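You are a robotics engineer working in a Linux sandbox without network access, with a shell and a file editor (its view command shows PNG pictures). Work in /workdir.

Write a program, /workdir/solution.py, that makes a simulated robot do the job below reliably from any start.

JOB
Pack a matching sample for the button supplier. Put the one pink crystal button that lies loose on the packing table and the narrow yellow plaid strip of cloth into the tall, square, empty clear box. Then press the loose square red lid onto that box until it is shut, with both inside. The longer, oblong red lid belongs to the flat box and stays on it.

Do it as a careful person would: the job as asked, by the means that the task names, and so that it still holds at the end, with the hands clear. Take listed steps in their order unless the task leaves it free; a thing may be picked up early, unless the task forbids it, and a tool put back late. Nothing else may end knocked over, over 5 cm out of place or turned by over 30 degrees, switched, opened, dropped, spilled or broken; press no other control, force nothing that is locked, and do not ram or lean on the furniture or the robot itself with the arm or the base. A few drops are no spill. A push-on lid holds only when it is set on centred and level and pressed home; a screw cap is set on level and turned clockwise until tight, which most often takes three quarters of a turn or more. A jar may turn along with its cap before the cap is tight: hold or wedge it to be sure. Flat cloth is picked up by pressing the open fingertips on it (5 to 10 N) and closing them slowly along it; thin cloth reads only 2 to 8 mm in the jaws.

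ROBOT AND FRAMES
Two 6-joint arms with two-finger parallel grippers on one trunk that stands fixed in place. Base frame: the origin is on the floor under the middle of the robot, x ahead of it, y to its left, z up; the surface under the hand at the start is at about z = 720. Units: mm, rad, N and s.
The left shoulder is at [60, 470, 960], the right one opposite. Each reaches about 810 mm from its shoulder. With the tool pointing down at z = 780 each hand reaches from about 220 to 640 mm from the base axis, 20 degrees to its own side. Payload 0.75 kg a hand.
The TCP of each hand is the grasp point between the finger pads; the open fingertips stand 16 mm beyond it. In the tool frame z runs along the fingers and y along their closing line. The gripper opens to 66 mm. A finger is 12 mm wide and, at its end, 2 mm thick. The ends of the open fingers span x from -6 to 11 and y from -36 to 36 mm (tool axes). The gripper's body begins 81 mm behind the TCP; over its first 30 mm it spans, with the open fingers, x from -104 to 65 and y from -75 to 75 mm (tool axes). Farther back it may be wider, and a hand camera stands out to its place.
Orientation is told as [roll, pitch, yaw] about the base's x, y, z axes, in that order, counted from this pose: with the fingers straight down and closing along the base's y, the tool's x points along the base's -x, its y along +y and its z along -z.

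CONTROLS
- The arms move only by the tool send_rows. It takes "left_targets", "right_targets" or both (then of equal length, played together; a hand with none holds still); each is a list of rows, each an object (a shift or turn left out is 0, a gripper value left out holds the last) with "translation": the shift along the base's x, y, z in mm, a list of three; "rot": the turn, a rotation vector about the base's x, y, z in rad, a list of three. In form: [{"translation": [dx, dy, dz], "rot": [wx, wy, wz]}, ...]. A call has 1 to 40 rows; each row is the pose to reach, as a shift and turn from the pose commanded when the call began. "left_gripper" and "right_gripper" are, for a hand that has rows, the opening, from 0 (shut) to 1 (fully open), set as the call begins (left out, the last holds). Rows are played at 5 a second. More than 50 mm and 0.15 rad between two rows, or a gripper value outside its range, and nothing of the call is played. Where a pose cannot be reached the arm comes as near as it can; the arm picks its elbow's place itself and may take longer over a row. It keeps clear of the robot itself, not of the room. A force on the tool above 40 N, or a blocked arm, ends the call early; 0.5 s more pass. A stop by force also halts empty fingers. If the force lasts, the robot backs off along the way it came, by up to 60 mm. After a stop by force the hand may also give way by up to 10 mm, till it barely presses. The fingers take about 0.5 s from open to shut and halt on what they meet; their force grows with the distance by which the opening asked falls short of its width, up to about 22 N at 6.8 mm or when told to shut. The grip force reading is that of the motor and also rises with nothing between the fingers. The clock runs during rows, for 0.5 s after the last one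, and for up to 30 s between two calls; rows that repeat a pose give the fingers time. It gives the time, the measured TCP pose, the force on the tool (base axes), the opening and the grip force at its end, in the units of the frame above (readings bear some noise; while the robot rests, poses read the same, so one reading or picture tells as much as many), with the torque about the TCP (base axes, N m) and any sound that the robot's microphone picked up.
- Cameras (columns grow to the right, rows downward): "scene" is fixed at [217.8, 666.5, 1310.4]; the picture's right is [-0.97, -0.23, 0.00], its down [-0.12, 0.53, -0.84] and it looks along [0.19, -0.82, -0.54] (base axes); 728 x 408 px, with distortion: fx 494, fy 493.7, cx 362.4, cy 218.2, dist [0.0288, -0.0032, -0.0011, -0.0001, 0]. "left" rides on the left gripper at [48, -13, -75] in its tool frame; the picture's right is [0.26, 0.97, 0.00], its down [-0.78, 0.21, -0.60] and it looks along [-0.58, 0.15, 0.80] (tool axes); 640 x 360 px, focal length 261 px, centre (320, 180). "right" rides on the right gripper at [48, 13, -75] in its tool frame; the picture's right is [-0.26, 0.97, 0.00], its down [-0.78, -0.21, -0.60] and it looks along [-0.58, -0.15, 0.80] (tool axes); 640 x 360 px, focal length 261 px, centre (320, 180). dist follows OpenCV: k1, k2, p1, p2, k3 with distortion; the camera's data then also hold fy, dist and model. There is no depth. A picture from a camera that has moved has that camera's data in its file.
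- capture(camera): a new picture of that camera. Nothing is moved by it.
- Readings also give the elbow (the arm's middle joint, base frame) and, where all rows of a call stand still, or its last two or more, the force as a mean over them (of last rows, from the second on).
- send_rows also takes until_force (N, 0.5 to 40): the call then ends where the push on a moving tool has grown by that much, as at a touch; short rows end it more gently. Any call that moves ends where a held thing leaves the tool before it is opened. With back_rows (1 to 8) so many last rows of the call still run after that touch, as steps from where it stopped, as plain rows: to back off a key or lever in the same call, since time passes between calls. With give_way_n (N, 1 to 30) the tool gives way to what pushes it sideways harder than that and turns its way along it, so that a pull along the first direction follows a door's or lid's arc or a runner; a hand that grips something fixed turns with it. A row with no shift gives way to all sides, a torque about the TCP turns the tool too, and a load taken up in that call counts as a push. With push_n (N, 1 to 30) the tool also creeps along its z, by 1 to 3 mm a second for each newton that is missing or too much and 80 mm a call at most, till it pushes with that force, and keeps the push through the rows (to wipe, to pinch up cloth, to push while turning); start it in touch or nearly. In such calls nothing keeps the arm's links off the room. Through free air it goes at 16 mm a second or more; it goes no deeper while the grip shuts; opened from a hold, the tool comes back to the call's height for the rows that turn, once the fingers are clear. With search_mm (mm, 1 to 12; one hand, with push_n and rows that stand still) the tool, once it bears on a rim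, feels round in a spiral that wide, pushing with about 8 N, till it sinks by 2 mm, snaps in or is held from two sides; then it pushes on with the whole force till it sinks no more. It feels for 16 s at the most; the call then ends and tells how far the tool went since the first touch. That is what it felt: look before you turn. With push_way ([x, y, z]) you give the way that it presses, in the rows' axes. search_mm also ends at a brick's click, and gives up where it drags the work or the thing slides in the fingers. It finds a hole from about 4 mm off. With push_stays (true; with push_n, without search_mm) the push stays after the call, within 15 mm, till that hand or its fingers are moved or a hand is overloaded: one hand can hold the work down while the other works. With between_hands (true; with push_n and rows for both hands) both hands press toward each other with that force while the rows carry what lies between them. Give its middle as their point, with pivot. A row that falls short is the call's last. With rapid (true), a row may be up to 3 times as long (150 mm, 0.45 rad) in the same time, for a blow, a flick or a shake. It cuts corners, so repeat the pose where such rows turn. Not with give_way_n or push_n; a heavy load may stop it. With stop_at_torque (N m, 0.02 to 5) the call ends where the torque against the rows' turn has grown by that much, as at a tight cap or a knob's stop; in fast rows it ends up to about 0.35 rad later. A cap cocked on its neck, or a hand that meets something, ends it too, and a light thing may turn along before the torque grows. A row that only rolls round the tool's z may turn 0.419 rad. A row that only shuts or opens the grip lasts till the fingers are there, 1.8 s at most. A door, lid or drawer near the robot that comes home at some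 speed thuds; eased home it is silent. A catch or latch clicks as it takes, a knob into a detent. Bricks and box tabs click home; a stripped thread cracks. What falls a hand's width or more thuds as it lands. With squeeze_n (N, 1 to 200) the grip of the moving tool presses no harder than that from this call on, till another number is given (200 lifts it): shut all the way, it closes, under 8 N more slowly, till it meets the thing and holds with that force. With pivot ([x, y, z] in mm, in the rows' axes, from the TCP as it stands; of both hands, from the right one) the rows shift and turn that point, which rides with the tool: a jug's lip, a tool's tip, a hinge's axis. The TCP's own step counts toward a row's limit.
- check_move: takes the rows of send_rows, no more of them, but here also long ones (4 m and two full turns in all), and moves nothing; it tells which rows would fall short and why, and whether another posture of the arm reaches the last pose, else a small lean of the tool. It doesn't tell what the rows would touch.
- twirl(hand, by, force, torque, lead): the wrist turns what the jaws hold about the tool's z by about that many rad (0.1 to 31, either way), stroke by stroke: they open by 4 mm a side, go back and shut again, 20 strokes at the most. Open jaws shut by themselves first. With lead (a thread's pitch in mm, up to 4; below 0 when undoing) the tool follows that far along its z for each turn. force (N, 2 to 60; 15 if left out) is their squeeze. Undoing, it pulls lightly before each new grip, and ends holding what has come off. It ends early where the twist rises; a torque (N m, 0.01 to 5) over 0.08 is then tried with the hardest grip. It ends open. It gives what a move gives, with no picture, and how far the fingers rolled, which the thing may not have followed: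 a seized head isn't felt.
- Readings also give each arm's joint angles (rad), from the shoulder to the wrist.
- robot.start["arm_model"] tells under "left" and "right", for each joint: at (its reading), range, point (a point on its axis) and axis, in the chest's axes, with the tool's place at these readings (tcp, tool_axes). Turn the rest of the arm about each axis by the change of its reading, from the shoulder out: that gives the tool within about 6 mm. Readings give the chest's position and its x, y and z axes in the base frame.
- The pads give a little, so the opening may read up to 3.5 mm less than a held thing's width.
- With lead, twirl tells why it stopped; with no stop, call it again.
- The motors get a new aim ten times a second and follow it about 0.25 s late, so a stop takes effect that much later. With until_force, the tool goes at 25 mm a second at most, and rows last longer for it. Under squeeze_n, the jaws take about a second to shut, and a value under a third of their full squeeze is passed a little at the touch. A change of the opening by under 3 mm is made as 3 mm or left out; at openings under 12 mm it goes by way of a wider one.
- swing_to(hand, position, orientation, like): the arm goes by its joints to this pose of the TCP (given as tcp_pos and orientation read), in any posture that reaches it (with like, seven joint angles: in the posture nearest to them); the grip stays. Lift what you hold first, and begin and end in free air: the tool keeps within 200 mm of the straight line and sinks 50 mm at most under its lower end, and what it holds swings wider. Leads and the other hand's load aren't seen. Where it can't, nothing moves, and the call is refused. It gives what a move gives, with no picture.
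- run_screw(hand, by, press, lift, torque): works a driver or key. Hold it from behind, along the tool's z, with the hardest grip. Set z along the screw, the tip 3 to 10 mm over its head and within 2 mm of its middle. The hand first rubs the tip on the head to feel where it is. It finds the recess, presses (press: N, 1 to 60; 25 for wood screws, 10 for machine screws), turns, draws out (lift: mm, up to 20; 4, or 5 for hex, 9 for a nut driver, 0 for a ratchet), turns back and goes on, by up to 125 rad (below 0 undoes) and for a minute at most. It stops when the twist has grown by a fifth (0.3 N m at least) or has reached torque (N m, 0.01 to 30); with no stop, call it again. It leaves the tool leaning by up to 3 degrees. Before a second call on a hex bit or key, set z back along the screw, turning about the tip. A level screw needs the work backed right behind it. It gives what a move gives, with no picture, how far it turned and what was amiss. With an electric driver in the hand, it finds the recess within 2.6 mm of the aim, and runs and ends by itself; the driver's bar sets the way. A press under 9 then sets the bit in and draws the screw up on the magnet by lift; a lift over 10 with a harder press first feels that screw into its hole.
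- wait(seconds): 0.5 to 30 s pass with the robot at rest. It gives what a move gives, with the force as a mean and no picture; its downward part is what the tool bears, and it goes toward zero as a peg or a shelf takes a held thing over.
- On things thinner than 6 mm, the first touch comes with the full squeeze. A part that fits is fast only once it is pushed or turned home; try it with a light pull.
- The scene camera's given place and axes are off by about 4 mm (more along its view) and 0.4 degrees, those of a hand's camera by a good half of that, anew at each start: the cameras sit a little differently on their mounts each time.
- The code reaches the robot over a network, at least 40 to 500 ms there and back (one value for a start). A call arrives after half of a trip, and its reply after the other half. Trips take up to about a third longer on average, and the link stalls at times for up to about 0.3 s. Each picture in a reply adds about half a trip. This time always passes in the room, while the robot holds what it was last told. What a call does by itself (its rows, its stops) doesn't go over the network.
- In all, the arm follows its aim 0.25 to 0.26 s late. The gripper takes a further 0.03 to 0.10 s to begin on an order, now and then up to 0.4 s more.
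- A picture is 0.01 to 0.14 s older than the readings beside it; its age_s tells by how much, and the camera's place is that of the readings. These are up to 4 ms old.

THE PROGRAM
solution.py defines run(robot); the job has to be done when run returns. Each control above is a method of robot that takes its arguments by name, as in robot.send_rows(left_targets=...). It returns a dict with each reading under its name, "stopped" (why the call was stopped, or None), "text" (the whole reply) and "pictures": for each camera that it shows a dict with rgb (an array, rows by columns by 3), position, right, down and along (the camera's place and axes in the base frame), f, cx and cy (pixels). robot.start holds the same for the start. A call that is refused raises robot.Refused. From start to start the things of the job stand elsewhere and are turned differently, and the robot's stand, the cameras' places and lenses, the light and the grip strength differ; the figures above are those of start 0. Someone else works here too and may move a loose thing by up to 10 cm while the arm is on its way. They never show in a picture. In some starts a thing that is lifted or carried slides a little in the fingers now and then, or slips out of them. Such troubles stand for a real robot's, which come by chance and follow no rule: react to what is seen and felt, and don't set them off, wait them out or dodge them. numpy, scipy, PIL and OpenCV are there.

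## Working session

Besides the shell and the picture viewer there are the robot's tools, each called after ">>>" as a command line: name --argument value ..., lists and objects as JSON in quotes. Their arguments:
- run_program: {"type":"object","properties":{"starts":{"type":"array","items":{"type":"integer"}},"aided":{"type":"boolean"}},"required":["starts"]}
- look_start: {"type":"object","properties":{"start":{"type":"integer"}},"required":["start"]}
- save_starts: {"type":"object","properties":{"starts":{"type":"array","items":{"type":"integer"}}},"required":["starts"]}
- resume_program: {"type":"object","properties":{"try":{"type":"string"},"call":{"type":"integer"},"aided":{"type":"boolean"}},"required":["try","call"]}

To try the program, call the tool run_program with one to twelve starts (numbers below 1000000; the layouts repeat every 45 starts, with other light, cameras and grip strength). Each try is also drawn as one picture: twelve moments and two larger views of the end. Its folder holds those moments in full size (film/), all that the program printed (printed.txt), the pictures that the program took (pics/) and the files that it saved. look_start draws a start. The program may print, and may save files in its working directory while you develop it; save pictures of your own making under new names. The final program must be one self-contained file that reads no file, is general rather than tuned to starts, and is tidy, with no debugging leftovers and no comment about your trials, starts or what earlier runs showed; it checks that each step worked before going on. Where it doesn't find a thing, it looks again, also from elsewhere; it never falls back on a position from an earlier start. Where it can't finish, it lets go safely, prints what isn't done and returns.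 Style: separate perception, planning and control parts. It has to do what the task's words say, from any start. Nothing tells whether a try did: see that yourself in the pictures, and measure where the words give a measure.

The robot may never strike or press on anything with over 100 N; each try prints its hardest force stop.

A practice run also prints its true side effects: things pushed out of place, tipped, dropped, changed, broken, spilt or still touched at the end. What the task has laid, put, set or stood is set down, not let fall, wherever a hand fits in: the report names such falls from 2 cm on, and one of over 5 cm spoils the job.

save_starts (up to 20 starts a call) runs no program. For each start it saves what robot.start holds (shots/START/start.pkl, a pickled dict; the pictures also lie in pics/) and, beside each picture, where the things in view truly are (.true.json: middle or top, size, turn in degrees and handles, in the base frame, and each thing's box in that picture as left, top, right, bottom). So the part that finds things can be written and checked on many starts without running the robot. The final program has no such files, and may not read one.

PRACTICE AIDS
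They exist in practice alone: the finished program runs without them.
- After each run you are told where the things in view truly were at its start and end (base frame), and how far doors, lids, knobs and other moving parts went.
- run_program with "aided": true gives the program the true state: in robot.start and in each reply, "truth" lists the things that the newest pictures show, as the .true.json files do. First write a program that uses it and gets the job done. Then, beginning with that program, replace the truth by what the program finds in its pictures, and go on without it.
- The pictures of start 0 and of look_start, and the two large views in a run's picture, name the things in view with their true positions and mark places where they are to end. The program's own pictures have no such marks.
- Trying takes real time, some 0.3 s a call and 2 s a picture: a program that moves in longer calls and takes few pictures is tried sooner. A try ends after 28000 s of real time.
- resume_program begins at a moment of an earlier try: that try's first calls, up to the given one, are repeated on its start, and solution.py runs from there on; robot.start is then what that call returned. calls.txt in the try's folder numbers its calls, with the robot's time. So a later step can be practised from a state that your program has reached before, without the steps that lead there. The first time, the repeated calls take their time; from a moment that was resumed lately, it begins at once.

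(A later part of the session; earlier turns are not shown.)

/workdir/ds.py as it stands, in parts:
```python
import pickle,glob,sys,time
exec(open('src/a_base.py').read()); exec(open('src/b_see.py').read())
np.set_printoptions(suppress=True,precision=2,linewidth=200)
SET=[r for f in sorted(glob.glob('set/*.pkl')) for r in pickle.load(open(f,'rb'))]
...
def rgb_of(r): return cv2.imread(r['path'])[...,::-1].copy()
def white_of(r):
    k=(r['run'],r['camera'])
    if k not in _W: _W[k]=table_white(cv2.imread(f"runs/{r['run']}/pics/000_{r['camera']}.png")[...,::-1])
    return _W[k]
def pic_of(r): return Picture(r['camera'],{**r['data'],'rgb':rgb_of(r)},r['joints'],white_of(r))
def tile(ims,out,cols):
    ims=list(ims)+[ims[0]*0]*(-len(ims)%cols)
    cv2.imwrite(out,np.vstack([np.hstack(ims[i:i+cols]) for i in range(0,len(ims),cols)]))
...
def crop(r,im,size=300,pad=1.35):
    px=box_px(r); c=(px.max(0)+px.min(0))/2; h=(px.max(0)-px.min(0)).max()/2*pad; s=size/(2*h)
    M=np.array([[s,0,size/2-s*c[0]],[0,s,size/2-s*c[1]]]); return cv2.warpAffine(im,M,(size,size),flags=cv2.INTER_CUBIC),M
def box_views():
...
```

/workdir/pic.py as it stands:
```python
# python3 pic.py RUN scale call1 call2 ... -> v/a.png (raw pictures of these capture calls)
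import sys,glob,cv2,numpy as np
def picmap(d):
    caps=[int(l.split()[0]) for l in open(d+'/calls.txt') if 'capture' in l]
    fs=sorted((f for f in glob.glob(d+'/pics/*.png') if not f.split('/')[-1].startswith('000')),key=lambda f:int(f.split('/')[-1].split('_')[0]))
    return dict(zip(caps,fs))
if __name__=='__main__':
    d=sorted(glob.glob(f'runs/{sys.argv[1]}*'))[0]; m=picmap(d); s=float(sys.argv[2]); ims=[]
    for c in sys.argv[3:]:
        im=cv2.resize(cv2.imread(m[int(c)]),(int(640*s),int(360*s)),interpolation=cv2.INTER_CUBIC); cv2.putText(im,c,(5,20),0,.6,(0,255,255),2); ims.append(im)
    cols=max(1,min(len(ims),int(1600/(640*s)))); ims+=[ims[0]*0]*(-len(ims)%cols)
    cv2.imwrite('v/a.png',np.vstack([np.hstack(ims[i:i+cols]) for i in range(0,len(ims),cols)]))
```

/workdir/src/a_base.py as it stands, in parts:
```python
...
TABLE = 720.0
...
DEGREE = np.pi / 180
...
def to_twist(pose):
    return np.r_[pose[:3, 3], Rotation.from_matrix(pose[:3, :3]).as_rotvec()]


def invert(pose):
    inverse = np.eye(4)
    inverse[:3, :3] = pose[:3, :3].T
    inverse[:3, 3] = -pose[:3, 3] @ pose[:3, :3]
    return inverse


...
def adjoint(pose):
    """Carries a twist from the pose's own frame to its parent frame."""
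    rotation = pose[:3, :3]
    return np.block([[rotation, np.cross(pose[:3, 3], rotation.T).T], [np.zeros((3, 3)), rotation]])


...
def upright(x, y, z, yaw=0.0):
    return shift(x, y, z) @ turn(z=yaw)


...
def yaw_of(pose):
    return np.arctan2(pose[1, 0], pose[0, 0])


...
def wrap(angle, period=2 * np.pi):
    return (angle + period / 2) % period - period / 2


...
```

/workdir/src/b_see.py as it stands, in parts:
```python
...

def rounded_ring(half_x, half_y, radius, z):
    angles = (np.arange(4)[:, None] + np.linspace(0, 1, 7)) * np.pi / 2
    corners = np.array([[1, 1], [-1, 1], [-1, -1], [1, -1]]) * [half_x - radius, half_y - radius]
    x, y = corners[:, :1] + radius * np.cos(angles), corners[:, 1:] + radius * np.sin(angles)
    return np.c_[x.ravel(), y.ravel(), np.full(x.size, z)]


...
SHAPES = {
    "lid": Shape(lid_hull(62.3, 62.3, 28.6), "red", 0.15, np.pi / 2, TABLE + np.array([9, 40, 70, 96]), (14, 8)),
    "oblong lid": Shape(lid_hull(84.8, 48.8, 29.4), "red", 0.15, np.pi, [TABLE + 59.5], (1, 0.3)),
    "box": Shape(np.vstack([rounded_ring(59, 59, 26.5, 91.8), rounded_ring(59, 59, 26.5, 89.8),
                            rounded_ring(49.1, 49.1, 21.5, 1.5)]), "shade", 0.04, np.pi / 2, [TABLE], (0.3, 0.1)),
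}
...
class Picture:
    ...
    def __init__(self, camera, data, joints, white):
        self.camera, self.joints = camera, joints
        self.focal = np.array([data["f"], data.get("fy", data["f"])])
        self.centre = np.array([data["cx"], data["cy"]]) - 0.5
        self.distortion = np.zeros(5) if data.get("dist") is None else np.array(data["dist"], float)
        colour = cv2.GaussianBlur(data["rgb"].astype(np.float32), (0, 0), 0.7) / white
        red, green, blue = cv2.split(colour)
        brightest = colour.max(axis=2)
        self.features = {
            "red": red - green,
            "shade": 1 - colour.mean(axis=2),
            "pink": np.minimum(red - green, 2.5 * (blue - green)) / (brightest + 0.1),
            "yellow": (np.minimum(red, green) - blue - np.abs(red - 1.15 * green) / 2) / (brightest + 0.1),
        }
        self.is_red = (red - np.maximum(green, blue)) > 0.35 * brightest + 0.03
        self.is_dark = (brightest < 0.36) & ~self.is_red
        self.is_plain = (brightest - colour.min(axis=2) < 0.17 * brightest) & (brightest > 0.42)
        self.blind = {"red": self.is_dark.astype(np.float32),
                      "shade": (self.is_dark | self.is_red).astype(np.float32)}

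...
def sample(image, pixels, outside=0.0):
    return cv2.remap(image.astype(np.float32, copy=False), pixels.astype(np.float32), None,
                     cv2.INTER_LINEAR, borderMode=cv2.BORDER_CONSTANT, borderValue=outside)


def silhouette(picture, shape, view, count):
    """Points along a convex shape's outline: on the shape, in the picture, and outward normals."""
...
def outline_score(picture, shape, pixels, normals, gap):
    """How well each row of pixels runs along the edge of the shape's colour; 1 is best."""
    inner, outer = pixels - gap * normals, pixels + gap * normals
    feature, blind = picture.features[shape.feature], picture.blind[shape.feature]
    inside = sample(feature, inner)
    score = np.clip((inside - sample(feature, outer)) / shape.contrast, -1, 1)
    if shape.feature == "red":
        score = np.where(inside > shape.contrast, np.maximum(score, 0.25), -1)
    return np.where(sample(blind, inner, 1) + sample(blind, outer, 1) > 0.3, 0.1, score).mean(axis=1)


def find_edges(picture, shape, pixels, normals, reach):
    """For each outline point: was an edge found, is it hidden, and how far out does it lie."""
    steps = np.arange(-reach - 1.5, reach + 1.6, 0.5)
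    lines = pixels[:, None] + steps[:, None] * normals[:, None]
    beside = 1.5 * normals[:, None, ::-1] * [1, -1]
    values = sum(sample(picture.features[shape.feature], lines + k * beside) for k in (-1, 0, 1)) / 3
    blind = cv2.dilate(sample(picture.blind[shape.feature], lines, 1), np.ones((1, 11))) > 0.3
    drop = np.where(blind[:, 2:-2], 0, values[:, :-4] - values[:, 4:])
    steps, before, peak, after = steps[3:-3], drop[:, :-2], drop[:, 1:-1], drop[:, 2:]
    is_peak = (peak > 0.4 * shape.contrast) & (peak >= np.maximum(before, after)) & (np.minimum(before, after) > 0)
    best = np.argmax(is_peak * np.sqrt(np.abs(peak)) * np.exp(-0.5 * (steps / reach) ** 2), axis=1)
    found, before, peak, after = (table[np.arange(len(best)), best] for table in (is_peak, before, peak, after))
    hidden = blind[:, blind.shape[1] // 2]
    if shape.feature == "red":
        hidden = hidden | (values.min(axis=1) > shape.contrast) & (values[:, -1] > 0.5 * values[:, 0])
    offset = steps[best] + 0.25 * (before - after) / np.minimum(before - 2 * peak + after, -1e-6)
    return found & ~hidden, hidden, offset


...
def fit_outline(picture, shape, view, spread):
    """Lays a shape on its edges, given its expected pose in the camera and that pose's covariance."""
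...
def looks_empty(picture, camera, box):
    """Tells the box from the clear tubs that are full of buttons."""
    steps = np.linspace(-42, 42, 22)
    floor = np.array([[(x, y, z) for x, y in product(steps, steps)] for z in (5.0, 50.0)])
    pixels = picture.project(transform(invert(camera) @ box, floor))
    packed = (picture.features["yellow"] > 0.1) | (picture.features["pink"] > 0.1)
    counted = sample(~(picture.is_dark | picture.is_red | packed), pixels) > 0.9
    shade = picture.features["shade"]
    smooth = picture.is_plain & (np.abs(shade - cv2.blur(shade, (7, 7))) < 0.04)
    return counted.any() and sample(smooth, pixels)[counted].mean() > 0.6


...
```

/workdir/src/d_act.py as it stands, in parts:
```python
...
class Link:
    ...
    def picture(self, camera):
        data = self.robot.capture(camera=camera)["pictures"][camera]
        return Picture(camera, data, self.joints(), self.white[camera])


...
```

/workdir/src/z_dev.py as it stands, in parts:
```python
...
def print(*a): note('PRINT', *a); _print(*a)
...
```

View /workdir/v/a.png

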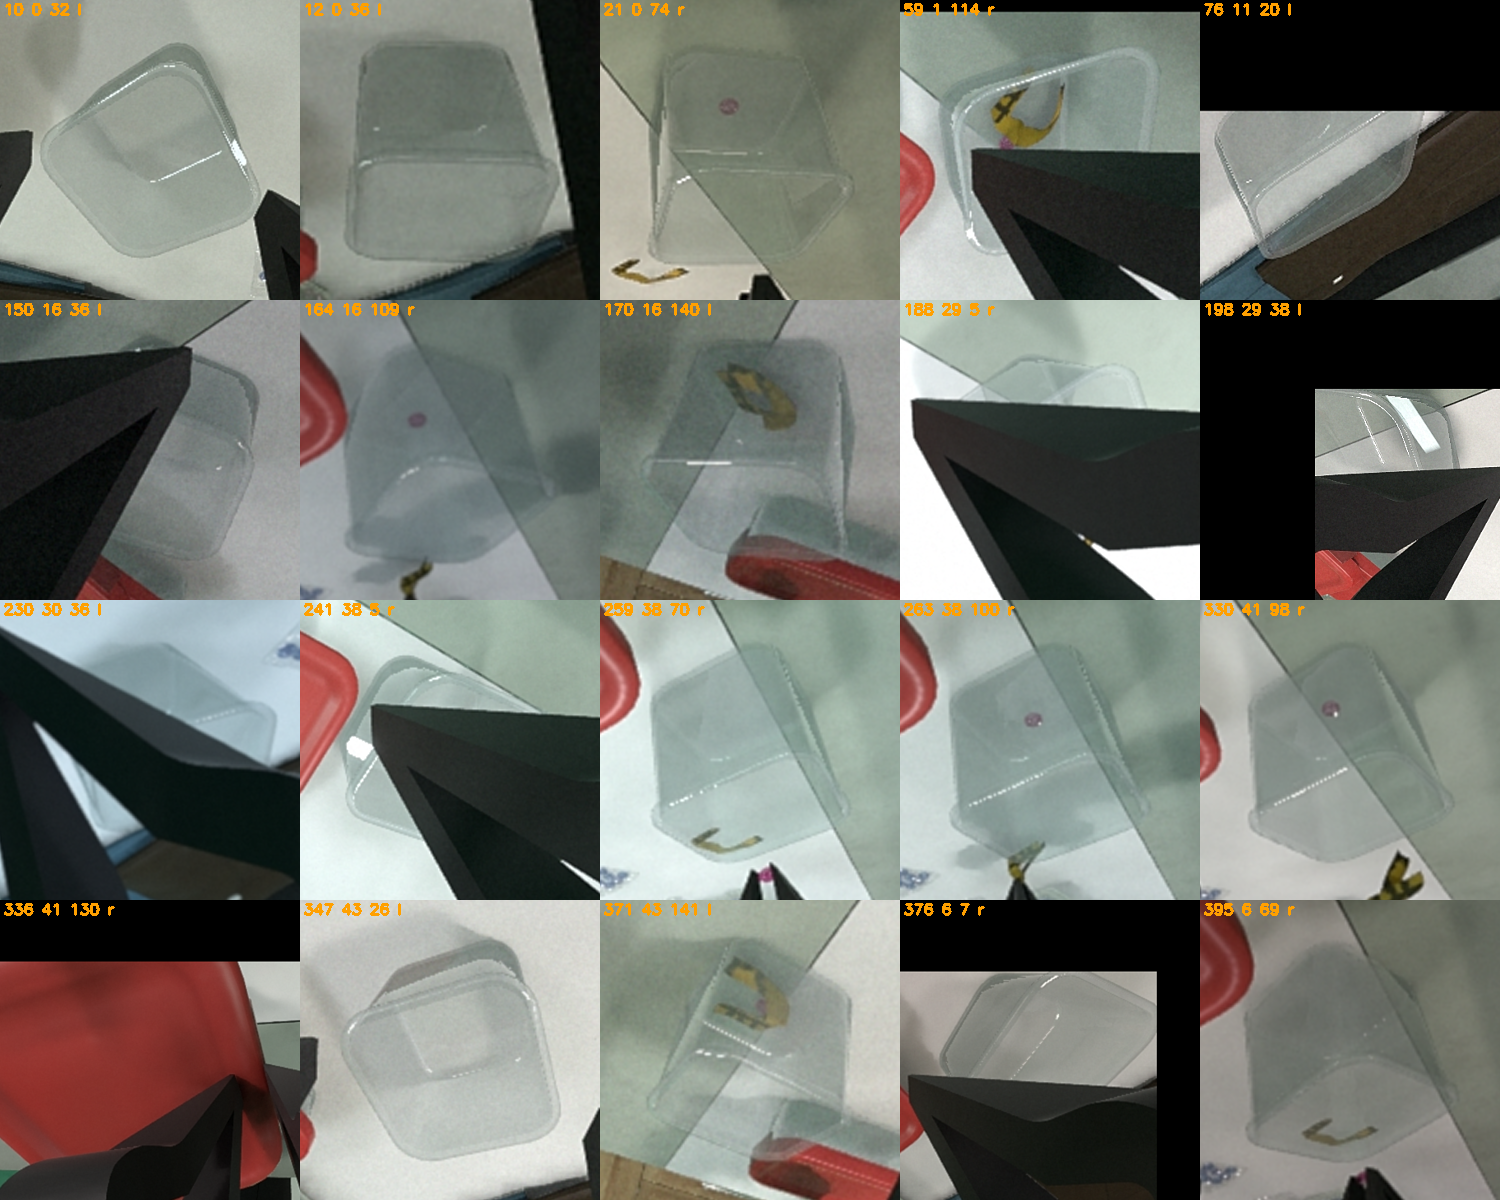

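```bash
cd /workdir && cat > t8.py <<'E'
exec(open('ds.py').read())
V=box_views(); D=[]
for i,r in enumerate(V):
    p=pic_of(r); col=cv2.GaussianBlur(rgb_of(r).astype(np.float32),(0,0),0.7)/white_of(r)
    view=invert(r['pose'])@r['things']['box']; pts,px,n=silhouette(p,SHAPES['box'],view,160)
    g=max(2.5,2.0*261/np.linalg.norm(view[:3,3]))
    t=n[:,::-1]*[1,-1]
    f=lambda s:np.mean([cv2.remap(col,(px+s*n+k*t)[None].astype(np.float32),None,cv2.INTER_LINEAR,borderValue=-5)[0] for k in (-2,0,2)],axis=0)
    a,b,b2=f(-g),f(g),f(g+2)
    ok=(a.min(1)>0)&(b2.min(1)>0)&(np.abs(b-b2).max(1)<0.03)
    D.append(np.c_[a,b,np.full(160,i),pts[:,2],np.full(160,white_of(r).max())][ok])
D=np.vstack(D); np.save('edge.npy',D)
a,b=D[:,:3],D[:,3:6]; d=a-b; L=b.mean(1); gr=(b[:,1]-(b[:,0]+b[:,2])/2)/L
for lab,sel in (('neutral',np.abs(gr)<0.03),('green',(gr>0.045)&(gr<0.2))):
  for rim in (1,0):
    print(lab,'rim' if rim else 'wall')
    for lo in np.arange(0.1,1.1,0.1):
        s=sel&(L>lo)&(L<=lo+.1)&((D[:,7]>88)==rim)&(D[:,8]<250)
        if s.sum()>30: print(f' {lo:.1f} n{s.sum():6d} bg',np.median(b[s],0).round(3),'dL pct',np.percentile(d[s].mean(1)*100,[10,50,90]),'dB-G',np.percentile((d[s,2]-d[s,1])*100,[10,50,90]),'dB-R',np.percentile((d[s,2]-d[s,0])*100,[10,50,90]))
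E
python3 t8.py
```

```text
neutral rim
 0.1 n   778 bg [0.15 0.15 0.15] dL pct [-0.78  0.05  1.23] dB-G [-0.6  -0.04  0.43] dB-R [-0.51  0.03  0.65]
 0.2 n   235 bg [0.25 0.24 0.23] dL pct [-2.17  0.41 45.3 ] dB-G [-0.81  0.02  1.43] dB-R [-0.38  0.28  3.81]
 0.3 n    35 bg [0.32 0.33 0.33] dL pct [-0.02  1.9  44.27] dB-G [-0.48  0.62  3.41] dB-R [-0.53  0.38  9.55]
 0.4 n    35 bg [0.47 0.47 0.45] dL pct [ 9.14 12.93 24.76] dB-G [-0.68  0.01  1.11] dB-R [0.18 0.75 7.25]
 0.5 n    67 bg [0.57 0.57 0.56] dL pct [ 2.12 12.66 21.04] dB-G [-0.18  0.31  1.23] dB-R [0.01 1.97 4.02]
 0.6 n   266 bg [0.67 0.67 0.66] dL pct [-1.85  3.45 11.74] dB-G [-0.38  0.37  1.31] dB-R [0.32 2.13 3.11]
 0.7 n   807 bg [0.76 0.77 0.75] dL pct [-7.53 -0.6   6.35] dB-G [-0.38  0.35  1.06] dB-R [0.34 2.   3.21]
 0.8 n  1894 bg [0.86 0.87 0.86] dL pct [-11.2   -6.16   0.82] dB-G [-0.59  0.14  0.86] dB-R [0.77 1.77 3.01]
 0.9 n  3418 bg [0.95 0.95 0.95] dL pct [-13.88  -9.29  -1.79] dB-G [-0.98 -0.15  0.67] dB-R [0.41 1.54 2.79]
 1.0 n  4481 bg [1.05 1.04 1.05] dL pct [-15.51 -11.56  -4.54] dB-G [-0.99 -0.19  0.55] dB-R [0.54 1.68 3.11]
neutral wall
 0.1 n   426 bg [0.18 0.18 0.18] dL pct [-1.23 -0.01  3.42] dB-G [-0.55 -0.05  0.4 ] dB-R [-0.52  0.08  0.9 ]
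 0.2 n   327 bg [0.23 0.22 0.22] dL pct [-2.67 -0.07  2.28] dB-G [-0.52 -0.08  0.41] dB-R [-0.56  0.    1.06]
 0.6 n   131 bg [0.67 0.68 0.67] dL pct [-13.76  -2.88   5.89] dB-G [-0.73 -0.01  0.97] dB-R [-1.1   1.75  3.1 ]
 0.7 n   738 bg [0.77 0.77 0.76] dL pct [-18.58 -10.32  -0.86] dB-G [-0.68  0.03  0.75] dB-R [0.31 1.98 3.06]
 0.8 n  2611 bg [0.86 0.86 0.86] dL pct [-23.24 -12.59  -3.95] dB-G [-1.1  -0.28  0.43] dB-R [0.35 1.56 2.89]
 0.9 n  3854 bg [0.95 0.95 0.96] dL pct [-28.92 -16.99  -5.37] dB-G [-1.64 -0.52  0.31] dB-R [0.24 1.59 3.08]
 1.0 n  3193 bg [1.04 1.04 1.04] dL pct [-32.3  -19.17  -7.05] dB-G [-1.61 -0.58  0.16] dB-R [0.64 1.74 3.09]
green rim
 0.1 n  1767 bg [0.13 0.15 0.14] dL pct [-0.77  0.18  4.83] dB-G [-0.41  0.03  0.62] dB-R [-0.55  0.01  0.74]
 0.2 n   341 bg [0.24 0.23 0.21] dL pct [-1.12  0.36 31.03] dB-G [-0.33  0.26  3.02] dB-R [-0.45  0.15  7.66]
 0.3 n    42 bg [0.29 0.4  0.4 ] dL pct [ 4.05 15.09 39.19] dB-G [-4.3  -1.5   0.83] dB-R [-11.47  -5.53   0.69]
 0.4 n   274 bg [0.41 0.48 0.48] dL pct [ 6.2  12.74 26.41] dB-G [-4.95  0.72  2.27] dB-R [-12.03  -0.15   1.43]
 0.5 n   477 bg [0.54 0.58 0.55] dL pct [ 0.64  7.93 19.18] dB-G [0.09 1.54 3.14] dB-R [-0.43  1.09  2.52]
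 0.6 n   952 bg [0.64 0.68 0.64] dL pct [-1.52  3.22 13.03] dB-G [0.42 1.82 3.15] dB-R [0.16 1.8  2.8 ]
 0.7 n  1069 bg [0.73 0.78 0.73] dL pct [-3.56  0.83  9.4 ] dB-G [0.76 2.13 3.25] dB-R [0.34 2.22 3.14]
 0.8 n   396 bg [0.81 0.86 0.81] dL pct [-4.72 -1.37  3.51] dB-G [0.8  2.24 2.98] dB-R [0.06 2.25 3.19]
green wall
 0.1 n   661 bg [0.14 0.16 0.15] dL pct [-1.1   0.04  2.76] dB-G [-0.36  0.09  0.63] dB-R [-0.54  0.03  0.63]
 0.2 n   101 bg [0.22 0.24 0.23] dL pct [-1.43  0.23  6.56] dB-G [-0.23  0.12  0.73] dB-R [-0.6   0.04  0.64]
 0.3 n    97 bg [0.35 0.4  0.38] dL pct [ 4.27 10.3  16.25] dB-G [-0.67  0.02  0.66] dB-R [-1.09 -0.42  1.01]
 0.4 n   523 bg [0.44 0.49 0.46] dL pct [-2.03  4.75 11.55] dB-G [-0.22  0.71  1.48] dB-R [-0.37  1.15  2.16]
 0.5 n  1213 bg [0.54 0.59 0.55] dL pct [-7.25 -0.8   6.43] dB-G [0.28 1.1  2.12] dB-R [0.22 1.42 2.62]
 0.6 n  2401 bg [0.64 0.68 0.64] dL pct [-9.97 -4.76  1.27] dB-G [0.34 1.32 2.48] dB-R [0.69 2.   3.09]
 0.7 n  1745 bg [0.72 0.77 0.72] dL pct [-11.49  -6.09   0.06] dB-G [0.48 1.31 2.73] dB-R [0.9  1.95 3.16]
 0.8 n   259 bg [0.81 0.86 0.8 ] dL pct [-14.53  -7.33   1.06] dB-G [0.81 1.52 2.66] dB-R [1.17 2.27 3.46]
```

```bash
cd /workdir && cat > t7.py <<'E'
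exec(open('ds.py').read())
V=box_views(); ims=[]
for i in [10,12,21,164,170,259,263,330,371,395,188,230]:
    r=V[i]; c=cv2.GaussianBlur(rgb_of(r).astype(np.float32),(0,0),1.3)/white_of(r)
    t=np.clip((c[...,2]-c[...,0])*3000+100,0,255).astype(np.uint8)
    im=cv2.resize(cv2.cvtColor(t,cv2.COLOR_GRAY2BGR),(512,288),interpolation=cv2.INTER_AREA); cv2.putText(im,f"{i} {r['run'][9:]} {r['call']} {r['camera'][0]}",(3,14),0,.5,(0,160,255),2); ims.append(im)
tile(ims,'v/a.png',3)
E
python3 t7.py 0
```

```text
(no output)
```

View /workdir/v/a.png

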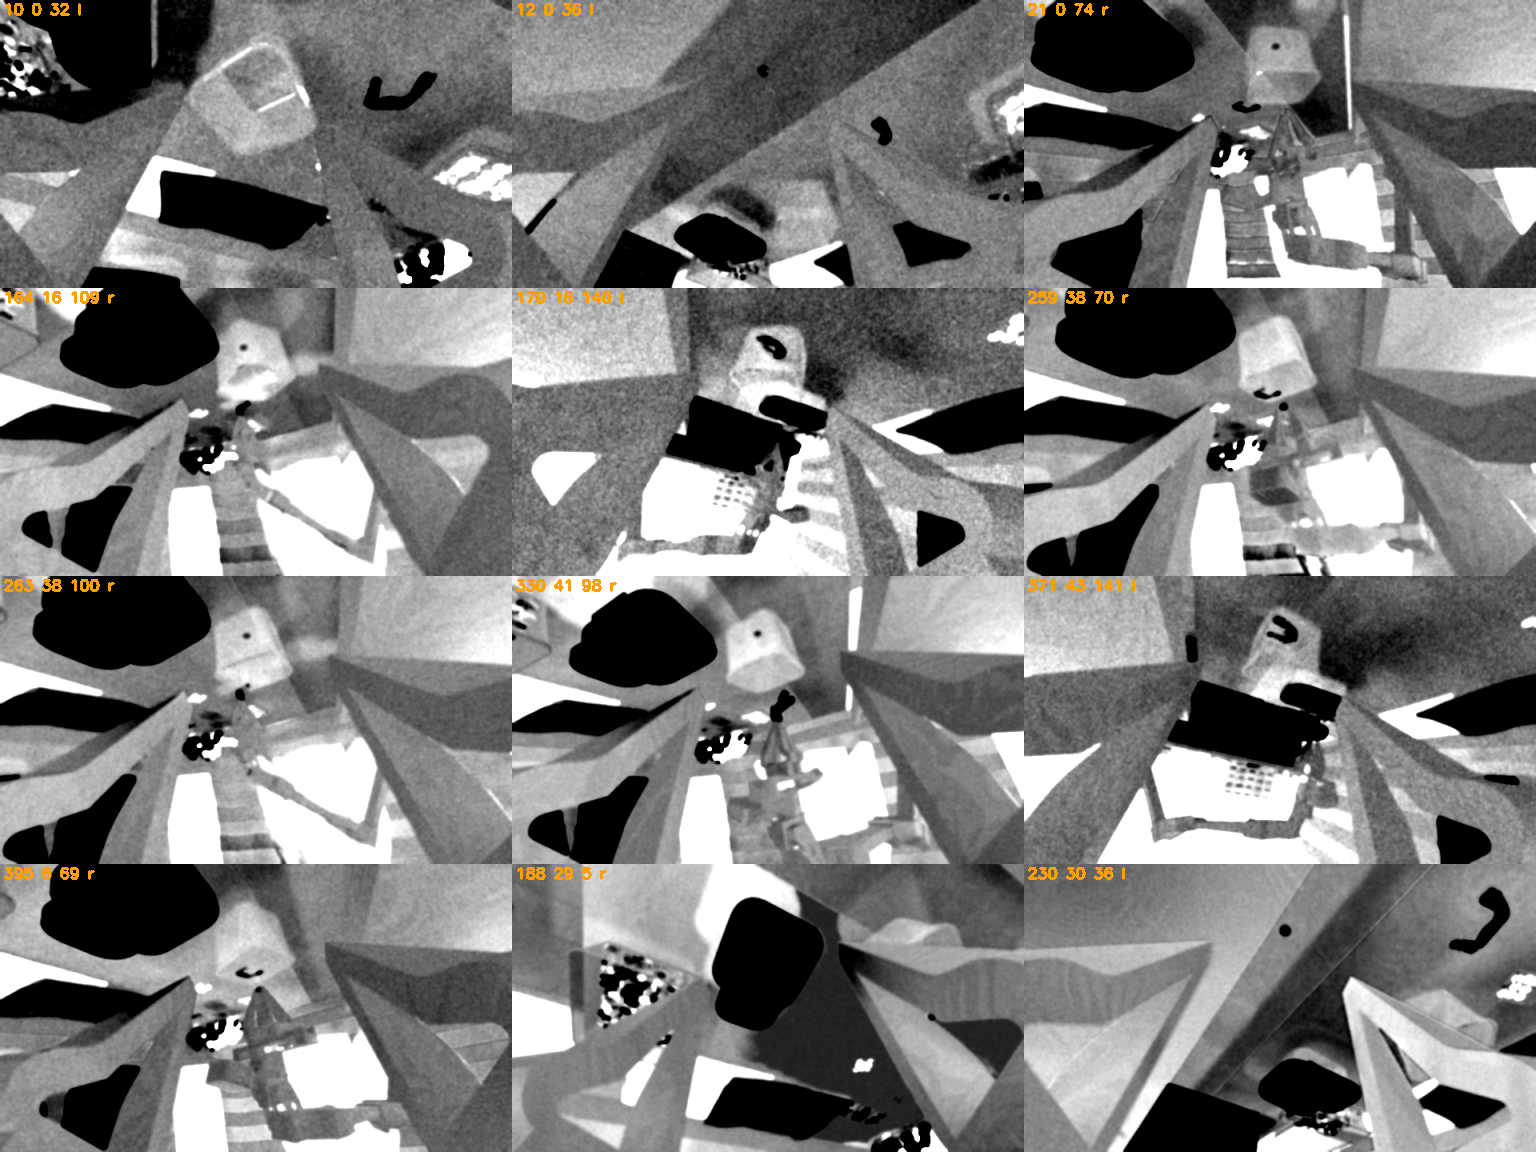

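```bash
cd /workdir
python3 - <<'E'
import re
s=open('src/b_see.py').read()
s=s.replace('''        brightest = colour.max(axis=2)
        self.features = {
            "red": red - green,
            "shade": 1 - colour.mean(axis=2),
''','''        brightest, grey = colour.max(axis=2), colour.mean(axis=2)
        tint = cv2.GaussianBlur(blue - red, (0, 0), TB)
        self.grey = grey
        self.features = {
            "red": red - green,
            "tint": 2.5 * tint,
            "clear": 2.5 * tint - LW * np.abs(grey - np.clip(grey, LLO, LHI)),
''')
s=s.replace('''        self.blind = {"red": self.is_dark.astype(np.float32),
                      "shade": (self.is_dark | self.is_red).astype(np.float32)}''','''        self.is_burnt = (data["rgb"].min(axis=2) > 251).astype(np.float32)
        self.blind = {"red": self.is_dark.astype(np.float32), "clear": (~self.is_plain).astype(np.float32)}
        self.blind["tint"] = self.blind["clear"]''')
s=s.replace('"shade", 0.04,','"clear", 0.04,')
s=s.replace('''    feature, blind = picture.features[shape.feature], picture.blind[shape.feature]
    inside''','''    feature, blind = picture.features[COARSE.get(shape.feature, shape.feature)], picture.blind[shape.feature]
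    inside''')
s=s.replace('''        hidden = hidden | (values.min(axis=1) > shape.contrast) & (values[:, -1] > 0.5 * values[:, 0])
''','''        hidden = hidden | (values.min(axis=1) > shape.contrast) & (values[:, -1] > 0.5 * values[:, 0])
    else:
        hidden = hidden | (sample(picture.is_burnt, lines).mean(axis=1) > 0.8)
''')
s=s.replace('shade = picture.features["shade"]','shade = picture.grey')
s=s.replace('def rounded_ring','TB, LW, LLO, LHI, COARSE = 0.7, 0.5, 0.55, 0.75, {"clear": "tint"}\n\n\ndef rounded_ring',1)
open('src/b_see.py','w').write(s)
E
cat > t9.py <<'E'
exec(open('ds.py').read())
V=box_views()
def trial(p,r,off,sd=(5,3)):
    true=r['things']['box']; guess=upright(true[0,3]+off[0],true[1,3]+off[1],TABLE,yaw_of(true)+off[2]); view=invert(r['pose'])@guess
    A=adjoint(invert(view)); J=np.diag(np.repeat([0.7,0.15*DEGREE],3)**2)
    spread=np.diag(np.array([sd[0],sd[0],.3,.1*DEGREE,.1*DEGREE,sd[1]*DEGREE])**2)+A@J@A.T
    f=fit_outline(p,SHAPES['box'],view,spread)
    if f is None: return [0,0,99,0,99,99,99]
    e=to_twist(invert(true)@r['pose']@f.view)
    return [f.support,f.coverage,f.surprise,f.searched,np.hypot(e[0],e[1]),abs(wrap(e[5],np.pi/2))/DEGREE,e[2]]
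def evaluate(step=2):
    rs=np.random.RandomState(0); P=[];N=[]
    for r in V[::step]:
        p=pic_of(r); P.append(trial(p,r,rs.randn(3)*[5,5,3*DEGREE]))
        for k in range(2):
            a=rs.rand()*6.3; d=rs.uniform(30,100); N.append(trial(p,r,[d*np.cos(a),d*np.sin(a),rs.randn()*.3]))
    return np.array(P),np.array(N)
def report(P,N,lab=''):
    o=[]
    for s,c in ((.6,.25),(.7,.35),(.8,.35)):
        ok=(P[:,0]>s)&(P[:,1]>c)&(P[:,2]<30); fa=(N[:,0]>s)&(N[:,1]>c)&(N[:,2]<30)&(N[:,4]>5)
        o.append(f'[{s},{c}] ok{ok.mean():.2f} bad{(ok&(P[:,4]>4)).sum()} fa{fa.sum()}')
    ok=(P[:,0]>.6)&(P[:,1]>.25)
    print(lab,*o,'err',np.percentile(P[ok,4],[50,90,98]),'yaw',np.percentile(P[ok,5],[50,90]))
if __name__=='__main__':
    for TB,LW,LLO,LHI,COARSE in [(.7,.5,.55,.75,{'clear':'tint'}),(.7,0,.55,.75,{}),(.7,.5,.55,.75,{}),(1.2,.5,.55,.75,{'clear':'tint'}),(.7,.25,.55,.75,{'clear':'tint'}),(.7,1,.55,.75,{'clear':'tint'})]:
        report(*evaluate(),f'{TB} {LW} {LLO} {LHI} {len(COARSE)}')
E
time python3 t9.py
```

```text
0.7 0.5 0.55 0.75 1 [0.6,0.25] ok0.71 bad17 fa0 [0.7,0.35] ok0.52 bad6 fa0 [0.8,0.35] ok0.34 bad2 fa0 err [1.37 4.36 8.38] yaw [0.39 1.43]
0.7 0 0.55 0.75 0 [0.6,0.25] ok0.34 bad10 fa0 [0.7,0.35] ok0.16 bad4 fa0 [0.8,0.35] ok0.07 bad1 fa0 err [1.79 4.89 7.34] yaw [0.49 1.82]
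0.7 0.5 0.55 0.75 0 [0.6,0.25] ok0.72 bad17 fa0 [0.7,0.35] ok0.53 bad6 fa0 [0.8,0.35] ok0.35 bad2 fa0 err [1.31 4.25 8.31] yaw [0.39 1.42]
1.2 0.5 0.55 0.75 1 [0.6,0.25] ok0.69 bad18 fa0 [0.7,0.35] ok0.50 bad6 fa0 [0.8,0.35] ok0.33 bad1 fa0 err [1.4  4.97 9.98] yaw [0.32 1.41]
0.7 0.25 0.55 0.75 1 [0.6,0.25] ok0.71 bad17 fa0 [0.7,0.35] ok0.48 bad5 fa0 [0.8,0.35] ok0.31 bad2 fa0 err [1.35 4.31 8.39] yaw [0.39 1.5 ]
0.7 1 0.55 0.75 1 [0.6,0.25] ok0.68 bad15 fa0 [0.7,0.35] ok0.52 bad6 fa0 [0.8,0.35] ok0.33 bad1 fa0 err [1.3  4.3  8.55] yaw [0.37 1.32]
real	1m5.097s
user	1m4.892s
sys	0m0.488s
```

```bash
cd /workdir && cat >> ds.py <<'E'
def draw(r,p,view,name='box',size=300,lab=''):
    im,M=crop(r,rgb_of(r)[...,::-1],size); im=np.ascontiguousarray(im)
    pts,px,n=silhouette(p,SHAPES[name],view,160); tol=max(0.9,0.8*p.focal[0]/np.linalg.norm(view[:3,3])); fo,hi,d=find_edges(p,SHAPES[name],px,n,int(np.ceil(2*max(1,tol/1.5))))
    for q,a,b,c in zip(px@M[:,:2].T+M[:,2],fo,hi,d):
        col=(255,0,0) if b else (0,255,0) if a and abs(c)<tol else (0,255,255) if a else (255,0,255)
        if abs(q).max()<2000: cv2.circle(im,tuple(int(v) for v in q),1,col,-1)
    cv2.putText(im,f"{r['run'][9:]} {r['call']} {r['camera'][0]} {lab}",(3,14),0,.45,(0,160,255),2); return im
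E
cat > t10.py <<'E'
__name__='x'; exec(open('t9.py').read())
rs=np.random.RandomState(0); ims=[]; _f=fit_outline; last=[None]
def fit_outline(*a):
    last[0]=_f(*a); return last[0]
import collections; by=collections.defaultdict(list)
for r in V[::2]:
    p=pic_of(r); t=trial(p,r,rs.randn(3)*[5,5,3*DEGREE]); ok=t[0]>.6 and t[1]>.25
    if ok: by[r['run'][9:],r['camera'][0]].append(t[4])
    if last[0] is not None and (t[1]>.15 and not ok or ok and t[4]>4): ims.append(draw(r,p,last[0].view,lab=f'{t[0]:.2f}/{t[1]:.2f} e{t[4]:.1f}'))
print(len(ims)); print({k:np.round(v,1).tolist() for k,v in by.items()})
tile([ims[i] for i in np.linspace(0,len(ims)-1,20).astype(int)],'v/a.png',5)
E
python3 t10.py
```

```text
43
{('0', 'r'): [3.5, 2.1, 10.2, 2.3], ('0', 'l'): [0.4, 1.1, 1.2, 0.3, 0.9, 1.8, 0.7, 2.8, 2.6], ('1', 'r'): [0.4, 0.1, 3.1, 1.3, 1.1], ('1', 'l'): [0.3, 0.2, 0.3, 1.5, 0.4, 0.4, 2.7], ('11', 'r'): [4.5, 2.8, 2.5, 3.3], ('11', 'l'): [3.1, 1.8, 2.6, 0.2, 0.3, 2.0], ('37', 'r'): [0.8, 1.2, 1.2, 4.8, 3.7, 0.9, 0.4], ('37', 'l'): [0.4, 1.2, 0.4, 0.8, 0.3, 0.8], ('16', 'r'): [1.8, 0.9, 3.4, 5.9, 1.2, 1.5], ('16', 'l'): [2.1, 2.9, 2.8, 1.8, 0.2, 2.4, 2.4, 2.4, 3.4, 0.5, 0.3, 0.3, 1.3], ('29', 'r'): [0.6, 1.4, 6.6, 6.1, 1.6, 1.7], ('29', 'l'): [1.1, 1.3, 0.5, 0.9, 0.7], ('30', 'r'): [0.6, 1.0], ('30', 'l'): [5.1, 2.5, 0.5, 14.0, 0.5, 7.6, 0.1], ('38', 'r'): [0.9, 0.2, 0.1, 0.1, 0.9, 0.6, 0.7, 1.2, 1.0], ('38', 'l'): [1.6, 0.7, 1.6, 1.2], ('39', 'r'): [1.4, 10.2, 3.3, 5.5, 1.4], ('39', 'l'): [3.7, 8.2, 2.6, 1.3, 2.7, 1.6, 4.3], ('41', 'l'): [0.7, 2.0, 1.1, 2.7, 3.9, 0.2, 1.2, 1.9], ('41', 'r'): [0.7, 1.2, 0.4], ('43', 'r'): [3.4, 1.4, 2.0, 0.7, 1.7, 1.5], ('43', 'l'): [0.4, 0.1, 0.1, 0.3, 0.7, 1.3, 0.8], ('6', 'r'): [0.1, 0.8, 0.4, 2.1, 2.0, 2.0, 0.7, 1.2], ('6', 'l'): [2.7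, 2.6, 1.4, 2.3, 1.4, 2.7]}
```

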